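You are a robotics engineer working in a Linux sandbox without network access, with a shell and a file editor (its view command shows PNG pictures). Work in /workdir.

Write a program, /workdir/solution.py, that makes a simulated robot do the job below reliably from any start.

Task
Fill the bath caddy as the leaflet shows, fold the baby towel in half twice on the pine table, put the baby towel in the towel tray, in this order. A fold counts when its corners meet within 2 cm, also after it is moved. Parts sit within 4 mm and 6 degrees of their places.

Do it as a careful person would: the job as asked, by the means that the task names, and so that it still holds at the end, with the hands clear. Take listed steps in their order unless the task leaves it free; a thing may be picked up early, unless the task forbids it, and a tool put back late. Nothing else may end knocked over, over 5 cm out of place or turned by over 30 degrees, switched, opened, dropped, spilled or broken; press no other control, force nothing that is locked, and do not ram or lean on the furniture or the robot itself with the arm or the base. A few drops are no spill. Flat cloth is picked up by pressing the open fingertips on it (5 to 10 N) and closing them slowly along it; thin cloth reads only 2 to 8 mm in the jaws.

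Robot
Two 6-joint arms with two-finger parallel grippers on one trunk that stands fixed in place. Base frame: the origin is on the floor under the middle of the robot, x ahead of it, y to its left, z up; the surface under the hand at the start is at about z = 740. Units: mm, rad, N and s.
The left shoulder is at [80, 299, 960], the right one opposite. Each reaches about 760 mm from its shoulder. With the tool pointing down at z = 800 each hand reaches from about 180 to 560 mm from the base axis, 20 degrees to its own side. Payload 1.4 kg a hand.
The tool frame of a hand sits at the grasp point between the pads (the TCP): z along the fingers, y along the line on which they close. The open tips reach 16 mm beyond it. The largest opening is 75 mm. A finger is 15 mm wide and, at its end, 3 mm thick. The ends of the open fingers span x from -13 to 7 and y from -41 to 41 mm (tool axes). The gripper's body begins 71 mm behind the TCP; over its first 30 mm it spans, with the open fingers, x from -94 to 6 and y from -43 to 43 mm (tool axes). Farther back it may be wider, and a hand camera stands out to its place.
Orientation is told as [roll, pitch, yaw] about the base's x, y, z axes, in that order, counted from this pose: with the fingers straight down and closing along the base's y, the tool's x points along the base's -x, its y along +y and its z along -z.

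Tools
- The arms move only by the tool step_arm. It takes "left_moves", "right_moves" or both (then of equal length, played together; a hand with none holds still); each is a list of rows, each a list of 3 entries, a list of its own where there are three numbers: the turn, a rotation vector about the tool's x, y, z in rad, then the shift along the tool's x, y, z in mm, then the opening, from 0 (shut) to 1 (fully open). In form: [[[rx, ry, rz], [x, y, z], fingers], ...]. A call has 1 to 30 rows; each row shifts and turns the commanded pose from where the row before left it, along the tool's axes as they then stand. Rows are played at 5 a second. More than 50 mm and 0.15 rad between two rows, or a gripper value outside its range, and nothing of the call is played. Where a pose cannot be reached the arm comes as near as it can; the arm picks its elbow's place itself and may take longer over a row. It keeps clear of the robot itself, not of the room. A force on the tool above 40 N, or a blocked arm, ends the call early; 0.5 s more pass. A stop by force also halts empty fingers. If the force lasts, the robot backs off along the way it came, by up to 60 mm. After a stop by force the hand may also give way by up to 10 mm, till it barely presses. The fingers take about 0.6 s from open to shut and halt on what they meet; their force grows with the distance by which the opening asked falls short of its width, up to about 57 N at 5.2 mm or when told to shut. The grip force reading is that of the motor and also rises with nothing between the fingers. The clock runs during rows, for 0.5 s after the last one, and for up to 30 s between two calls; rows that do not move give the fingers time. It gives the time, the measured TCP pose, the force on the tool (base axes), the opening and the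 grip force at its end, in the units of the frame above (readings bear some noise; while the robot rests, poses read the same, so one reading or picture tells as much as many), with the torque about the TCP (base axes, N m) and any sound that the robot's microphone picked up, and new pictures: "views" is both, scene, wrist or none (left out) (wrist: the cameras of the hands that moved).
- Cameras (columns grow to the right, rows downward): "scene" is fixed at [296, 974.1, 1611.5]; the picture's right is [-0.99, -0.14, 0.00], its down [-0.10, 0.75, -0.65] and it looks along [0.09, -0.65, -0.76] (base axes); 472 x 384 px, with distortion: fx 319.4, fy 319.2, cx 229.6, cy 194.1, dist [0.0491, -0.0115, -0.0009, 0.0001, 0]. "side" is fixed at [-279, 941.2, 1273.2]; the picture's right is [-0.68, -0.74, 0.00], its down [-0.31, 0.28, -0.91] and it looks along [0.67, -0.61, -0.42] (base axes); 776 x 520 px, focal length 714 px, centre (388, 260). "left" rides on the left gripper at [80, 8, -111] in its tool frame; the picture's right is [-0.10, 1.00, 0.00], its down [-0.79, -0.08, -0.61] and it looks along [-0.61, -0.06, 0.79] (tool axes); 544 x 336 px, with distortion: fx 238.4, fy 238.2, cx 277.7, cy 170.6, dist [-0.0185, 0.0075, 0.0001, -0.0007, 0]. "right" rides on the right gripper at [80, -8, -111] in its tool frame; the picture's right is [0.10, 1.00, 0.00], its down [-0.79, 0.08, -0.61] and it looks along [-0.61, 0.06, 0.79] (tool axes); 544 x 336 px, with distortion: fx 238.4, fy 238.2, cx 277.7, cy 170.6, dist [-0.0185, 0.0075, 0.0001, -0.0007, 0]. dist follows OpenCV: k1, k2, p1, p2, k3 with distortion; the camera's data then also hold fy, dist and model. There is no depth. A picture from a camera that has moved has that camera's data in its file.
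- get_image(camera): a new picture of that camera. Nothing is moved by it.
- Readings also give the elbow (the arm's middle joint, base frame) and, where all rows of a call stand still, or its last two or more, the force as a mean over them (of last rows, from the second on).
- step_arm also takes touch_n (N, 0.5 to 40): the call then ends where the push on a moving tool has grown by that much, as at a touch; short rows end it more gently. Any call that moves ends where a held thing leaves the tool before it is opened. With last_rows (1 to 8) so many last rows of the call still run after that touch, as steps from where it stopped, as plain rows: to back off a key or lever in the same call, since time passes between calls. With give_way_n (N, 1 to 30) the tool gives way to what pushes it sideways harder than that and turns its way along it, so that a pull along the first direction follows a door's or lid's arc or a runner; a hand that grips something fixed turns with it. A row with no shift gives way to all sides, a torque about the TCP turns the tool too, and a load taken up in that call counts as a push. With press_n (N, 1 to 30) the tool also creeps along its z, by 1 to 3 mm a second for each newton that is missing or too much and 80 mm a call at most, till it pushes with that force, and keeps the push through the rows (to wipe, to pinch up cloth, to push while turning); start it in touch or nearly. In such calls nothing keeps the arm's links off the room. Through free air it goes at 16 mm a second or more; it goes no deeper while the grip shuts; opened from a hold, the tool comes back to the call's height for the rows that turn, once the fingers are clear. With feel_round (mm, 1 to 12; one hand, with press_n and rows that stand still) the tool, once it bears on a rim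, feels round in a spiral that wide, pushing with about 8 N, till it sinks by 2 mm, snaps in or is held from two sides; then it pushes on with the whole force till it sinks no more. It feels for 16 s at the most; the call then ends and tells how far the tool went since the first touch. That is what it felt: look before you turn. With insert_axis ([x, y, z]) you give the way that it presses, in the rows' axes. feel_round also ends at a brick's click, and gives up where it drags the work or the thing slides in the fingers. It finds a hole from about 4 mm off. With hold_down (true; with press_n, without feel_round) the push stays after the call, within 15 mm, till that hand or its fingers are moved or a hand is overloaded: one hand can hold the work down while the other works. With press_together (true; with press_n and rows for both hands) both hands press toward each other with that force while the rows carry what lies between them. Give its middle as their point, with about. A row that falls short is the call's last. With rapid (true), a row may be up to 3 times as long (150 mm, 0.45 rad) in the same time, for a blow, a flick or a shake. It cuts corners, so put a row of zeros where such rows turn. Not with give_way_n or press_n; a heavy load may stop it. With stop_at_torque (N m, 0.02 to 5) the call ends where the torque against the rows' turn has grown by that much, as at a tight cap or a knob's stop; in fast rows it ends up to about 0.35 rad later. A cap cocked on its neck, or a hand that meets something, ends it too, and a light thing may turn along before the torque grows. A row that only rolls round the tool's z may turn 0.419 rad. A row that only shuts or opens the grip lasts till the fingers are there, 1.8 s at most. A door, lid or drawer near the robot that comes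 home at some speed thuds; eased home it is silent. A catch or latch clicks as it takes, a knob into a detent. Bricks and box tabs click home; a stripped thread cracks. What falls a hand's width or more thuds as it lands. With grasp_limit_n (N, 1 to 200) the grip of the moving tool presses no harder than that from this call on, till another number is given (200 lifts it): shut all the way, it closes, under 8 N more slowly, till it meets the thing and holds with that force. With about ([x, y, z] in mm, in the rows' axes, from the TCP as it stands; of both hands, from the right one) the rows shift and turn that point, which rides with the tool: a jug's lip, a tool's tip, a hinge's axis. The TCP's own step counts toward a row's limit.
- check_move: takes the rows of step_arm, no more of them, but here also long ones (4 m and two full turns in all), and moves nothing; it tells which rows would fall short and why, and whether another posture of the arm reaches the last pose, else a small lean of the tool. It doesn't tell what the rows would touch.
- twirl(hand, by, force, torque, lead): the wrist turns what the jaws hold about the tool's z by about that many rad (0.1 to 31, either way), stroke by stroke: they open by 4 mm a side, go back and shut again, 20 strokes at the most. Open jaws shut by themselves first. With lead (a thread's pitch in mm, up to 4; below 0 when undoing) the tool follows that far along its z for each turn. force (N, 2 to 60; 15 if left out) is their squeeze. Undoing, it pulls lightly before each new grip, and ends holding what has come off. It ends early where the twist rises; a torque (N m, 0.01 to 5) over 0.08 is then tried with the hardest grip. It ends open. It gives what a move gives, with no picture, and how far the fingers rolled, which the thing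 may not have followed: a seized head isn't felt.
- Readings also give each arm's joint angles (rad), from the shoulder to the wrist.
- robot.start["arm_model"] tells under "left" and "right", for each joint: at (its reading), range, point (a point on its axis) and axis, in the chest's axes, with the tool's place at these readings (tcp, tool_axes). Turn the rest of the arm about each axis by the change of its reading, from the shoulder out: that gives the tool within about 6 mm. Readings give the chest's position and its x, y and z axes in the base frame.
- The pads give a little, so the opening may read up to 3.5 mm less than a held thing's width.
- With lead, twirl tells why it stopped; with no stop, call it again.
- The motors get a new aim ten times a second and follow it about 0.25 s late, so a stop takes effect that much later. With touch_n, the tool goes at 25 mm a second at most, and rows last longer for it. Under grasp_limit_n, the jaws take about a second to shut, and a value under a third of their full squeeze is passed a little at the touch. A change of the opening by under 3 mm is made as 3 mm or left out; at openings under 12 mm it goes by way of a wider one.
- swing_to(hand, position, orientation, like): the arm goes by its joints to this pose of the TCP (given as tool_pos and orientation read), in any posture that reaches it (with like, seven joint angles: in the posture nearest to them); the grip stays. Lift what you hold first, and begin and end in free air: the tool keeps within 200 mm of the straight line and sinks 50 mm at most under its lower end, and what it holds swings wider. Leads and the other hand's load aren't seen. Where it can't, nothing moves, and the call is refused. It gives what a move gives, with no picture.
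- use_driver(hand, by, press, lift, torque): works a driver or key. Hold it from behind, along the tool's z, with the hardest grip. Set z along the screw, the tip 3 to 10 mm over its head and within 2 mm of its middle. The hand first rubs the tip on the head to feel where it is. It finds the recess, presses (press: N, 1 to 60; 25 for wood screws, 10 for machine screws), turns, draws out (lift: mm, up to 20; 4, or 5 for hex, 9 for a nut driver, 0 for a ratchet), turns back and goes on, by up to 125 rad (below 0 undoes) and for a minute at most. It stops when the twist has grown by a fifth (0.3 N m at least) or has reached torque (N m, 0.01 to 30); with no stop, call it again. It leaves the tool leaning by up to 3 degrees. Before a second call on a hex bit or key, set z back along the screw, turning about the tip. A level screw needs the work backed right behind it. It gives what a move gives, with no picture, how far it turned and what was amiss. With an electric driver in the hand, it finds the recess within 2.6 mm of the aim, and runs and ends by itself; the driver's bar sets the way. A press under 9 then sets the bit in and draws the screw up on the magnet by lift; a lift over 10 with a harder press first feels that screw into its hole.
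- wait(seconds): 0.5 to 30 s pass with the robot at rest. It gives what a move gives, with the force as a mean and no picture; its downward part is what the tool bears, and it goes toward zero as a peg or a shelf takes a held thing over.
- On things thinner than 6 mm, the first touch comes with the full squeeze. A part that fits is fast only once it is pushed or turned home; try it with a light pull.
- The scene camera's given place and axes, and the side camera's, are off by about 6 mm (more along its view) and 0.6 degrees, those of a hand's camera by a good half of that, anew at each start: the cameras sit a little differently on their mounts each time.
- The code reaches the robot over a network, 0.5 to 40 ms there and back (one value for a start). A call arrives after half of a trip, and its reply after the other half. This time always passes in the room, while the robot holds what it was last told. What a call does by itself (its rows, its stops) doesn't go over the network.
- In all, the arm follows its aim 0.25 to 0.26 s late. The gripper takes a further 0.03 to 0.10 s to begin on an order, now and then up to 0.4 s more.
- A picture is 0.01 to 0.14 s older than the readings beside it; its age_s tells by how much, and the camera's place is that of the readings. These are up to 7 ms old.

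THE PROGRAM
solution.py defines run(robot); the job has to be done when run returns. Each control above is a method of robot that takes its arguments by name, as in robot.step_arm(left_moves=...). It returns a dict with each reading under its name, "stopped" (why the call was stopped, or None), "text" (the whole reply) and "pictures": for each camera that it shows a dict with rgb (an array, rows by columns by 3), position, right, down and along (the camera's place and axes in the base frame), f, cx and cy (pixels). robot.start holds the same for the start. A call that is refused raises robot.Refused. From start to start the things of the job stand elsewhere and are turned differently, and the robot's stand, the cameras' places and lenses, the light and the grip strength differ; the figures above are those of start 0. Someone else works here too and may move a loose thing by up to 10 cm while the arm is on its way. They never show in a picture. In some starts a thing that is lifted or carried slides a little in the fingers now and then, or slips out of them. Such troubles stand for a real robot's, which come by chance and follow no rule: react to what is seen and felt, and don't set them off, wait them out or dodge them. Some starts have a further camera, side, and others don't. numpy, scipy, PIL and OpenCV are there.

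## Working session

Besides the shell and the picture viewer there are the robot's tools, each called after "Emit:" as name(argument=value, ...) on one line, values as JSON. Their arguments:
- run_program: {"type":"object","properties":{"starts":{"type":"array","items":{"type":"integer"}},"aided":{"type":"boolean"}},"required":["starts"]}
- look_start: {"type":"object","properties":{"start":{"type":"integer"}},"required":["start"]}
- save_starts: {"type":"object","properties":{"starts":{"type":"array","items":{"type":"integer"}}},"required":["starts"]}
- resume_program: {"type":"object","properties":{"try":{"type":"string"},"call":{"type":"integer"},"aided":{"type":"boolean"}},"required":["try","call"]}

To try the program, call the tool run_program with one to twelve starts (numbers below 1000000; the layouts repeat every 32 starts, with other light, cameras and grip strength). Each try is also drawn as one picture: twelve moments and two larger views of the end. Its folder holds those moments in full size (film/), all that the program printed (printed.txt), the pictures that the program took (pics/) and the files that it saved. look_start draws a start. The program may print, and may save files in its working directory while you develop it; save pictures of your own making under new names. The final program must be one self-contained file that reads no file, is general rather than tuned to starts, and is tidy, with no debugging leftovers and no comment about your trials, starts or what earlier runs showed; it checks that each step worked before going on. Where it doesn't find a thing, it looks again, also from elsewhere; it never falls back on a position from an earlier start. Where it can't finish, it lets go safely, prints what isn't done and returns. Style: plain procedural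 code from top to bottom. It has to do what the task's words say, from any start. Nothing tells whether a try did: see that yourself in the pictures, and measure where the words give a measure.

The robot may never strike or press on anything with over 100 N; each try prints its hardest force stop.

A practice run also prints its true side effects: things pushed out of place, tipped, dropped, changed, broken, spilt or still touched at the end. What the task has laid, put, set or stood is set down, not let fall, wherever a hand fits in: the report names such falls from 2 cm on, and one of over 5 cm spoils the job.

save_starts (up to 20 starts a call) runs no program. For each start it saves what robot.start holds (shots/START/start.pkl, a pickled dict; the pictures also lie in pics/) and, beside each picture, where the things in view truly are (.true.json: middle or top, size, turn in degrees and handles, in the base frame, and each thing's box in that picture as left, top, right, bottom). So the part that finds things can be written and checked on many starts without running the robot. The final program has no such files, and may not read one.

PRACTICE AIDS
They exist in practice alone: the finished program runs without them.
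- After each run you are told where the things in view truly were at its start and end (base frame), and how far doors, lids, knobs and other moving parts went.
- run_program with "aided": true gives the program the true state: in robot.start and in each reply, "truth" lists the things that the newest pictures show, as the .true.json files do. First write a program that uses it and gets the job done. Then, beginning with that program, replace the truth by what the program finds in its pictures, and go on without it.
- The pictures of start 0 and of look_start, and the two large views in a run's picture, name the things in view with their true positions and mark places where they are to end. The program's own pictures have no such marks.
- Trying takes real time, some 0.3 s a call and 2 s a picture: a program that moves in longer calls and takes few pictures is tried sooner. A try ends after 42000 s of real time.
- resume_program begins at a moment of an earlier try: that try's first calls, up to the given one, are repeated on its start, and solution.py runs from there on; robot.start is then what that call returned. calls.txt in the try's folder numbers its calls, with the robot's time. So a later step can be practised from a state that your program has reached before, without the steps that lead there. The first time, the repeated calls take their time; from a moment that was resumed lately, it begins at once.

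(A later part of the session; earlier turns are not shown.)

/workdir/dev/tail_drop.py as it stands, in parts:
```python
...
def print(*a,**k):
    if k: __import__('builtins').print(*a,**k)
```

```bash
cd /workdir/runs; python3 - <<'P'
import glob,re,collections
for d in sorted(glob.glob('1[1-3][0-9]_start*')):
    if d[:3] in('132','139'): continue
    try: L=open(d+'/log.txt').read().split('\n')
    except: continue
    cur=None
    for l in L:
        m=re.match(r'PLAN (\d+) (.*) (\S+) c(\S+) .*? l(\S+)',l)
        if m: cur=[d,int(d.split('start')[1])%32,m[2],m[3],m[4],float(m[5]),int(m[1])]
        m=re.match(r' SITS (\d+)',l)
        if m and cur:
            if int(m[1])-cur[6]>85 and 'bottle' in cur[2]: print(cur,int(m[1])-cur[6])
            cur=None
        if l.startswith('RECOVER') and cur: print(cur,l[:80]);cur=None
P
sed -n '/^def bottle/,/^def leaflet_parts/p' ../src/p4_things.py | head -40; cat ../tmp/z7.py | head -40; cat ../dev/tail_all.py
```

```text
['110_start8', 8, 'soap', 'final', '11', 0.6, 232] RECOVER 346 soap it did not go into its place [407.9 383.1 828.9] [([442.0, 392.
['119_start33', 1, 'massage oil bottle', 'final', '2', 0.8, 521] 116
['119_start51', 19, 'cream jar', 'final', '1', 0.4, 266] RECOVER 284 cream jar stopped in row 5 (left hand): the held thing left the tool
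['119_start71', 7, 'soap', 'final', '4', 0.5, 183] RECOVER 202 soap stopped in row 6 (left hand): the held thing left the tool; the
['119_start72', 8, 'soap', 'final', '19', 0.7, 285] RECOVER 295 soap the hand did not get to its goal [597.8 485.2 810.3] [([608.0, 
['119_start72', 8, 'soap', 'final', '18', 0.7, 315] RECOVER 324 soap the hand did not get to its goal [599.9 486.  809.7] [([609.0, 
['119_start84', 20, 'hairbrush', 'final', '1', 0.5, 649] RECOVER 662 hairbrush stopped in row 5 (left hand): the held thing left the tool
['130_start101', 5, 'duck', 'final', '3', 0.2, 410] RECOVER 430 duck stopped in row 7 (left hand): the held thing left the tool; the
['130_start101', 5, 'duck', 'final', '18', 0.3, 1067] RECOVER 1085 duck stopped in row 4 (left hand): the held thing left the tool; th
['130_start101', 5, 'duck', 'final', '20', 0.3, 1133] RECOVER 1146 duck stopped in row 2 (left hand): the held thing left the tool; th
['130_start114', 18, 'hairbrush', 'final', '10', -0.3, 589] RECOVER 897 hairbrush it did not go into its place [226.6 310.2 909.1] [([208.0,
['130_start115', 19, 'bath foam bottle', 'final', '3', 0.9, 555] 106
['130_start119', 23, 'shampoo bottle [280. 745.', '740.]', '1', 0.6, 203] RECOVER 230 shampoo bottle the hand did not get to its goal [448.7 695.5 859.1] 
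['135_start302', 14, 'body milk bottle', 'final', '10', 1.1, 418] RECOVER 452 body milk bottle stopped in row 6 (left hand): the held thing left t
['135_start308', 20, 'massage oil bottle', 'final', '3', 0.7, 603] 86
['135_start309', 21, 'soap', 'final', '2', 0.0, 175] RECOVER 194 soap it slipped out of the fingers [392.8 515.6 806.5] [([393.0, 520
['135_start309', 21, 'cream jar', 'final', '1', 0.0, 269] RECOVER 286 cream jar stopped in row 5 (left hand): the held thing left the tool
['135_start339', 19, 'soap [430. 670.', '740.]', '15', 0.7, 219] RECOVER 240 soap it slipped out of the fingers [533.1 630.  812.5] [([532.0, 638
['136_start339', 19, 'bath foam bottle', 'final', '3', 0.9, 390] RECOVER 544 bath foam bottle it did not go into its place [657.2 443.  812.4] [(
['136_start339', 19, 'shampoo bottle', 'final', '5', 1.0, 613] RECOVER 649 shampoo bottle stopped in row 6 (left hand): the held thing left the
['136_start351', 31, 'soap', 'final', '9', 0.2, 310] RECOVER 322 soap the hand did not get to its goal [489.  502.9 784.6] [([483.0, 
['136_start351', 31, 'bath foam bottle', 'final', '9', 1.2, 481] RECOVER 493 bath foam bottle a pose is out of reach [700.3 532.3 814.9] [([723.0
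['137_start360', 8, 'body milk bottle', 'final', '2', 0.7, 570] RECOVER 605 body milk bottle stopped in row 5 (left hand): the held thing left t
['137_start363', 11, 'massage oil bottle', 'final', '2', 0.7, 597] RECOVER 617 massage oil bottle stopped in row 7 (left hand): the held thing left
['138_start393', 9, 'soap', 'final', '2', 0.0, 202] RECOVER 221 soap stopped in row 27 (left hand): the held thing left the tool; th
['138_start397', 13, 'shampoo bottle', 'final', '1', 0.6, 436] RECOVER 466 shampoo bottle stopped in row 5 (left hand): the held thing left the
def bottle(name, colours, x, r, h):
    body = turned((2.7, 0.955 * r), (h - 40, 0.965 * r), (h - 31, 0.73 * r + 2.7), (h - 23.5, 0.36 * r + 6.4), (h - 18, 9.7))
    return new_thing(name, (x, 40), [(body, colours), (turned((h - 18, 12), (h - 2, 12), (h, 10)), "white")],
                     [(0, 0, r, r, r, 0, h - 32), (0, 0, *[r / 2 + 6.5] * 3, 0, h - 22), (0, 0, 12, 12, 12, 0, h)],
                     [((0, 0, z), 11, 2 * r, ANY_WAY, 0) for z in range(max(h - 48, 54), 52, -16)] + [((0, 0, h - 9), 8, 24, ANY_WAY, 4)], socket=True)


def divider(name, x):
    return new_thing(name, (x, -29), [(plate(4, 73.2, 44.7) + 0.9 * UP, "teal")], [(0, 0, 2, 37, 0, 0, 46)],
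                     [((0, 0, 35), 14, 4, ACROSS_X, 0)], alike=2, socket=True, rim=27.0, foot=6.0, stand=(0, 0, 9, 28, 0, -6, 15),
                     mate=(52, 0, 0), squeeze=45.0, fallen=[rot_y(np.pi / 2)])


def on_edge(half_width, roll):
    """The release of a thing that stands on one long edge of its foot."""
    edge = np.array([0, -half_width * np.sign(roll), 0])
    return (edge - rot_x(roll) @ edge, rot_x(roll)), 1 + 20 * roll ** 2


def leaflet_parts():
from data import *
import time
KEYS=['divider0','divider1','soap','jar','duck','yellow','blue','pink','green','brush','thermometer']
def mkworld(s):
    P=poses(s);th=leaflet_parts()
    for t,k in zip(th,KEYS): t.pose=P[k] if t.alike<3 else (P[k][0],np.eye(3))
    st=start(s);V=[balance(view_of(st['pictures']['scene']))];lf=find_leaflet(V)[0]
    return Record(caddy=P['caddy'],things=th,leaflet=lf,stood=[t.pose[0] for t in th],stands={t.name:(t.pose,[t.stand]) for t in th if t.stand}),P
arm=Record(side=1,hand='left',shift=np.zeros(3),tilt=np.eye(3),offsets=np.zeros(6))
if __name__=='__main__':
  for s in map(int,sys.argv[1:]):
    w,P=mkworld(s);o=[];t0=time.time()
    for t in w.things:
        for n in range(5):
            try: m,pl=next_move(arm,w,t)
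            except Trouble: o.append(t.name[:5]+' NONE');break
            g=pl.grasp
            if not pl.final or pl.cost>8 or pl.goal[0][2]>747 or g.key[0] and 'duck' not in t.name: o.append('%s%s %.0f g%d l%.1f%s'%(m.name[:5],'' if pl.final else '>%d,%d'%tuple(pl.goal[0][:2]),pl.cost,g.key[0],LEANS[g.key[2]],' +%.0f r%.2f'%(pl.goal[0][2]-746,pl.goal[1][2,1]) if pl.final and pl.goal[0][2]>747 else ''))
            m.pose=pl.goal
            if pl.final:break
        t.pose=place_of(w.caddy,t);t.placed=True
    if o: print(s,'%.0fs'%(time.time()-t0),'|'.join(o),flush=True)

def _begin(world): G.robot.arms=world.arms;G.robot.extra=world
spy('calibrate_arms',None,_begin)
def _filled(*a):
    G.truth=G.robot.get_image(camera='scene').get('truth',[])
    for t in G.robot.extra.things: P('END',t.name,t.placed,in_caddy_true(t))
spy('fill_caddy',_filled)
_run=run
def run(robot):
    robot=G.robot=Counted(robot);robot.cap=1800
    try: _run(robot)
    except Exception: P(traceback.format_exc()[-600:])
    except Cap: P('Error: CAP')
    robot.cap=1e9;P('OVER',robot.n)
```

```bash
cd /workdir/runs; cat 1[1-4][0-9]_start*/printed.txt | grep -E '^(While|Stopped)' | sed -e 's/row [0-9]*//; s/(left hand)//' | cut -c1-110 | sort | uniq -c | sort -rn | head -40; grep -l "not where it was" 1[0-4]*/printed.txt; cat ../dev/tail_drop.py; cat ../tmp/dl.py; sed -n '/^def leaflet_parts/,/^def [a-z_]*(/p' ../src/p4_things.py
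```

```text
      9 While handling the towel: the towel is not where it was
      7 While handling the towel: the arms fell short of their goal
      5 While moving the soap: stopped in  : the held thing left the tool; the commanded pose is now the measured one
      4 While handling the towel: stopped in  : the force on the tool passed its limit at 40 N (the readings are from 
      3 While moving the soap: the hand did not get to its goal
      3 While moving the soap: it slipped out of the fingers
      3 While moving the duck: stopped in  : the held thing left the tool; the commanded pose is now the measured one
      3 While moving the cream jar: stopped in  : the held thing left the tool; the commanded pose is now the measured
      3 While handling the towel: the towel's edge was not caught
      3 While handling the towel: the cloth was not pinched up
      3 Stopped, because the towel lies crumpled. Not done: the towel is not folded twice; the towel is not in the tra
      2 While moving the shampoo bottle: stopped in  : the held thing left the tool; the commanded pose is now the mea
      2 While moving the body milk bottle: stopped in  : the held thing left the tool; the commanded pose is now the m
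      2 While moving the bath foam bottle: it did not go into its place
      2 While moving the bath foam bottle: a pose is out of reach
      2 While freeing the towel: stopped in  : the held thing left the tool; the commanded pose is now the measured on
      2 While freeing the towel: stopped in  : the force on the tool passed its limit at 45 N (the readings are from a
      2 While freeing the towel: stopped in  : the force on the tool passed its limit at 40 N (the readings are from a
      1 While working the jaws: stopped in  : the force on the tool passed its limit at 48 N (the readings are from af
      1 While working the jaws: stopped in  (right hand): the force on the tool passed its limit at 50 N (the readings
      1 While pressing on the towel: stopped in  (right hand): the force on the tool passed its limit at 42 N (the rea
      1 While moving the soap: it did not go into its place
      1 While moving the shampoo bottle: the hand did not get to its goal
      1 While moving the massage oil bottle: stopped in  : the held thing left the tool; the commanded pose is now the
      1 While moving the hairbrush: stopped in  : the held thing left the tool; the commanded pose is now the measured
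      1 While moving the hairbrush: it did not go into its place
      1 While moving the hairbrush: a pose is out of reach
      1 While moving the duck: stopped in  : the force on the tool passed its limit at 40 N (the readings are from aft
      1 While moving the bath foam bottle: the hand did not get to its goal
      1 While lowering the towel: the arms fell short of their goal
      1 While handling the towel: stopped in  : the held thing left the tool; the commanded pose is now the measured o
      1 While handling the towel: stopped in  : the force on the tool passed its limit at 42 N (the readings are from 
      1 While getting clear: stopped in  : the held thing left the tool; the commanded pose is now the measured one
      1 While freeing the towel: the arms fell short of their goal
      1 Stopped, because the towel's hem is caught. Not done: the first divider is not in its place in the caddy; the 
      1 Stopped, because the towel lies crumpled. Not done: the towel is not in the tray.
      1 Stopped, because the towel lies crumpled. Not done: the first divider is not in its place in the caddy; the se
      1 Stopped, because the towel could not be brought any further. Not done: the towel is not in the tray.
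      1 Stopped, because the soap was not found. Not done: the soap is not in its place in the caddy; the cream jar is
      1 Stopped, because the soap could not be brought to its place. Not done: the soap is not in its place in the cad
142_start1055/printed.txt

def _begin(world): G.robot.arms=world.arms;G.robot.extra=world
spy('calibrate_arms',None,_begin)
G.dropped=set();_lift=lift
def lift(arm,h):
    _lift(arm,h);t=G.thing;w=G.robot.extra
    if t.name in G.dropped or 'divider' in t.name or t.name not in DROP: return
    G.dropped.add(t.name);p,R=tool_pose(arm);rng=np.random.default_rng(int(abs(p[0])*1000));S=obstacles(w,[t])
    for k in range(4000):
        d=rot_z(rng.uniform(0,6.3))[:,0];q=np.array([rng.uniform(330,560),rng.uniform(180,720),p[2]-20])
        Q=rot((.9 if t.name in('duck','cream jar') else .4)*np.cross(UP,d))@rot_z(heading(arm,q)-heading(arm,p))@R
        if clearance(np.array([[q[0],q[1],760,0]]),S)>70-k/100 and reaches(arm,q,Q,.05) and clearance(arm_spheres(arm,motors_for(arm,q,Q),hand_spheres(75)),S)>5:
            held=compose(invert((p,R)),(np.r_[p[:2],785],np.eye(3)))
            follow((arm,travel(arm,w,(q,Q),t,held)));break
    set_fingers(arm,min(arm.width+24,75));back_out(arm,40);arm.robot.wait(seconds=3)
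    raise Trouble('dropped')
DROP=['duck','massage oil bottle','hairbrush','thermometer']
def run(robot):
    robot=G.robot=Counted(robot);robot.cap=2500
    world = Record(arms=new_arms(robot), things=leaflet_parts(), caddy=None, leaflet=None, tray=None, stands={}, stood=[], doubted=True, folds=0, eased=False)
    try:
        left=world.arms[0];_begin(world);swing(world.arms[1], motors_for(world.arms[1],[300, -330, 1000], tool_axes(0, 0.1)))
        world.caddy = calibrate(left, find_caddy(left), [100, 100, 300], 8);survey(world.arms[0],world)
        for t in world.things:
            if t.name in DROP or 'milk' in t.name:
                try: fill_in(world.arms[0],world,t)
                except Trouble as e: P('FAILED',t.name,e);t.placed=True
                G.truth=G.robot.get_image(camera='scene').get('truth',[]);P('END',t.name,t.placed,t.askew,in_caddy_true(t))
    except Exception: P(traceback.format_exc()[-600:])
    except Cap: P('Error: CAP')
def print(*a,**k):
    if k: __import__('builtins').print(*a,**k)
import sys,glob,re
run,name=sys.argv[1],sys.argv[2]
for d in sorted(glob.glob('../runs/%s*'%run)):
    L=open(d+'/log.txt').read().split('\n');on=False;out=[]
    for l in L:
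        l=re.sub(' +',' ',l)
        if l.startswith('RECOVER') and name in l and 'dropped' in l: on=True;out.append('DROP '+l.split()[1]+l[l.index('[('):][:60]);continue
        if not on: continue
        if l.startswith('survey'):
            m=re.search(r"\('%s', '([^']*)'\)"%name[:5],l);out.append('sv%s '%l.split()[1]+(m.group(1) if m else 'none'))
        elif l.startswith('PLAN'): out.append(re.sub(r' \[.*','',l.replace(name,'').replace(' oil bottle','')))
        elif l.startswith(' picked'): out.append(l[:28])
        elif l.startswith(('RECOVER','FAILED','END',' SITS','Error','Trace')): out.append(l.replace(name,'')[:(130 if l[0] in'R ' else 70)])
        if l.startswith('END') and name in l: break
    print(d[-3:],' | '.join(out))
def leaflet_parts():
    """The things for the caddy, in the leaflet's order."""
    body = np.maximum(oval((0, 0, 13.7), (25.5, 18.7, 18.4)), [-99, -99, 0])
    return [
        divider("first divider", -55), divider("second divider", 21),
        new_thing("soap", (-93, -29), [(block(52, 36, (0, 12, 1.5), (3, 12, 0.6), (12, 12, 0), (23, 12, 1.9)), "lilac")],
                  [(0, 0, 26, 18, 10, 0, 24)], [((0, 0, 12), 8, 36, ACROSS_Y, 0), ((0, 0, 16), 5, 36, ACROSS_Y, 2), ((0, 0, 14), 5, 52, ACROSS_X, 1),
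                                                ((0, 0, 14), 6, 54, [k for k in ANY_WAY if k % 12 in (4, 5, 7, 8)], 4), ((0, 0, 19), 3, 36, ACROSS_Y, 12)],
                  alike=2, flat=True, squeeze=20.0, releases=[on_edge(16.5, roll) for roll in (-0.45, -0.3, -0.15, 0.15, 0.3, 0.45)]
                  + [((lift * UP, rot_y(-0.11)), lift ** 2 / 18) for lift in (9, 13, 17)]),
        new_thing("cream jar", (-17, -29), [(turned((34, 22.7), (44, 22.7), (46, 20.5)), "red"), (turned((1.4, 22.1), (34, 22.1)), "white")],
                  [(0, 0, 23, 23, 23, 0, 47)], [((0, 0, 38), 10, 46, ANY_WAY, 0)], fallen=[rot_x(np.pi / 2), rot_x(np.pi)]),
        new_thing("duck", (59, -29), [(body, "yellow"), (oval((11, 0, 37), [12] * 3), "yellow"), (oval((-21.3, 0, 25.6), [5.6] * 3), "yellow"),
                                      (oval((25.3, 0, 34.8), (4.9, 5.8, 2.6)), "orange")],
                  [(0, 0, 26, 19, 19, 0, 27), (11, 0, 12, 12, 12, 0, 49)],
                  [((0, 0, 14), 10, 37, ACROSS_Y, 0), ((11, 0, 37), 6, 24, [k for k in ANY_WAY if k % 12 not in (4, 5, 6, 7, 8)], 12),
                   ((0, 0, 15), 8, 51, ACROSS_X, 25)],
                  alike=1, squeeze=8.0, sway=(16, 16, 150), fallen=[rot_x(1.8), rot_x(-1.8)]),
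        bottle("bath foam bottle", "yellow white", -101, 20, 125), bottle("shampoo bottle", "blue", -45, 18.5, 118),
        bottle("body milk bottle", "pink white", 11, 17, 108), bottle("massage oil bottle", "green", 67, 15, 98),
        new_thing("hairbrush", (116, -35), [(oval((8.1, 0, 105), (8.1, 14, 14)), "white"), (oval((0, 0, 105), (6, 16, 16)), "beech"),
                                            (turned((1, 7.2), (79, 7.3), (89, 5.3)), "beech")],
                  [(0, 0, 7.5, 7.5, 7.5, 0, 88), (4, 0, 11, 15, 6, 88, 120)], [((4, 0, 104), 14, 20, ACROSS_X, 0)],
                  alike=1, socket=True, sway=(50, 25, 25), foot=5.0, stand=(0, 31, 22, 52, 0, -5, 27), mate=(0, 62, 0),
                  fallen=[rot_y(-1.55), rot_y(1.48)], fallen_grips=[((0, 0, 58), bite, 14.5, ANY_WAY, 6 - bite) for bite in (1, 3, 5)]),
        new_thing("thermometer", (116, 37), [(turned((9.5, 4.8), (13.5, 6.25), (99, 6.25), (102.5, 5), (104, 3.5)), "orange")], [(0, 0, 6.5, 6.5, 6.5, 0, 104)],
                  [((0, 0, 60), 12, 13, ANY_WAY, 0), ((0, 0, 88), 12, 13, ANY_WAY, 2)], socket=True, foot=5.0, stand=(0, 0, 22, 22, 22, -5, 27),
                  mate=(0, 62, 0), fallen_grips=[((0, 0, z), bite, 13, ANY_WAY, 5 - bite) for z in (60, 88) for bite in (0, 2, 4)])]


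CADDY_SOLIDS = [(0, 40, 133, 31, 0, 0, 40), (115, 0, 18, 71, 0, 0, 40), (0, -69, 133, 2, 0, 0, 33), (-131, 0, 2, 71, 0, 0, 33),
                *[(x, y, 7, 3.5, 0, 0, 33) for x in (-55, 21) for y in (-63.5, 5.5)]]
LEAFLET_SLOPE = 0.47
LEAFLET_SOLID = (100, 0, 100, 212, 0, 0, 300)
ROBOT_SOLIDS = [(40, 0, 135, 450, 0, 780, 878), (60, 300, 55, 55, 50, 860, 1000), (60, -300, 55, 55, 50, 860, 1000)]


def is_upright(pose):
```

```bash
cd /workdir/runs; cat > ../tmp/sk.py <<'P'
# sk.py: state before/after each in-tray stroke against the measured back position
import glob,re,sys,numpy as np
R=[]
for d in sorted(sum([glob.glob('/workdir/runs/%s_start*'%r) for r in sys.argv[1].split(',')],[])):
    try: L=open(d+'/log.txt').read().split('\n')
    except: continue
    seq=[]
    for l in L:
        m=re.match(r'TRAYFIT (\w+) box \[(.*?)\] \[(.*?)\] centre \[(.*?)\] rel \[(.*?)\]',l)
        if m: seq.append(dict(rel=np.array(m[5].split(),float).reshape(3,2),lo=np.array(m[2].split(),float),hi=np.array(m[3].split(),float),z=z))
        m=re.match(r'REL \w+ \[.*?\] z \[(.*?)\]',l)
        if m: z=np.array(m[1].split(),float)
        m=re.match(r'ENDS \d+ \[(\S+)\]',l)
        if m and seq: seq[-1]['back']=float(m[1])
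    for k,s in enumerate(seq):
        c=np.r_[s['rel'],[[0,0]]];s['max']=max(np.linalg.norm(a-b) for a in c for b in c);s['k']=k;s['d']=d[-12:];s['next']=seq[k+1] if k+1<len(seq) else None
        if 'back' in s: R.append(s)
if __name__=='__main__':
    A=[s for s in R if s['k']>0 and s['max']<40]
    for lo,hi in((-70,-54),(-54,-51),(-51,-49),(-49,-47),(-47,-45),(-45,-43),(-43,-20)):
        S=[s for s in A if lo<=s['back']<hi]
        if S: print(lo,hi,len(S),'c2y %.1f sd %.1f'%(np.mean([s['rel'][2,1] for s in S]),np.std([s['rel'][2,1] for s in S])),'c1y %.1f'%np.mean([s['rel'][1,1] for s in S]),'z2 %.0f'%np.mean([s['z'][2] for s in S]),'max',sorted(int(round(s['max'])) for s in S),'next',[(int(s['max']),int(s['next']['max'])) for s in S if s['next']])
P
python3 ../tmp/sk.py 117,118,119,130,131,134,135,136,137,138
```

```text
-70 -54 2 c2y -8.0 sd 2.0 c1y 8.5 z2 24 max [15, 20] next [(14, 9), (20, 12)]
-54 -51 4 c2y 0.5 sd 8.4 c1y 8.8 z2 28 max [10, 13, 14, 22] next [(13, 8), (21, 15), (14, 10), (9, 8)]
-51 -49 7 c2y -7.3 sd 2.7 c1y 2.6 z2 27 max [11, 11, 11, 12, 15, 16, 22] next []
-49 -47 23 c2y -8.5 sd 6.6 c1y 2.3 z2 27 max [9, 9, 10, 10, 11, 11, 12, 12, 13, 13, 14, 16, 16, 17, 17, 17, 18, 19, 19, 21, 22, 23, 28] next []
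-47 -45 40 c2y -6.7 sd 4.6 c1y 2.8 z2 28 max [7, 8, 9, 9, 10, 10, 10, 10, 11, 11, 11, 11, 11, 11, 12, 12, 12, 12, 12, 12, 13, 13, 13, 14, 14, 14, 14, 15, 15, 16, 16, 16, 16, 17, 17, 20, 21, 21, 23, 29] next []
-45 -43 16 c2y -6.6 sd 3.6 c1y 2.2 z2 28 max [8, 9, 9, 10, 10, 11, 12, 13, 14, 15, 16, 16, 17, 17, 18, 20] next []
-43 -20 5 c2y -7.6 sd 3.4 c1y 0.6 z2 28 max [11, 14, 14, 17, 26] next []
```

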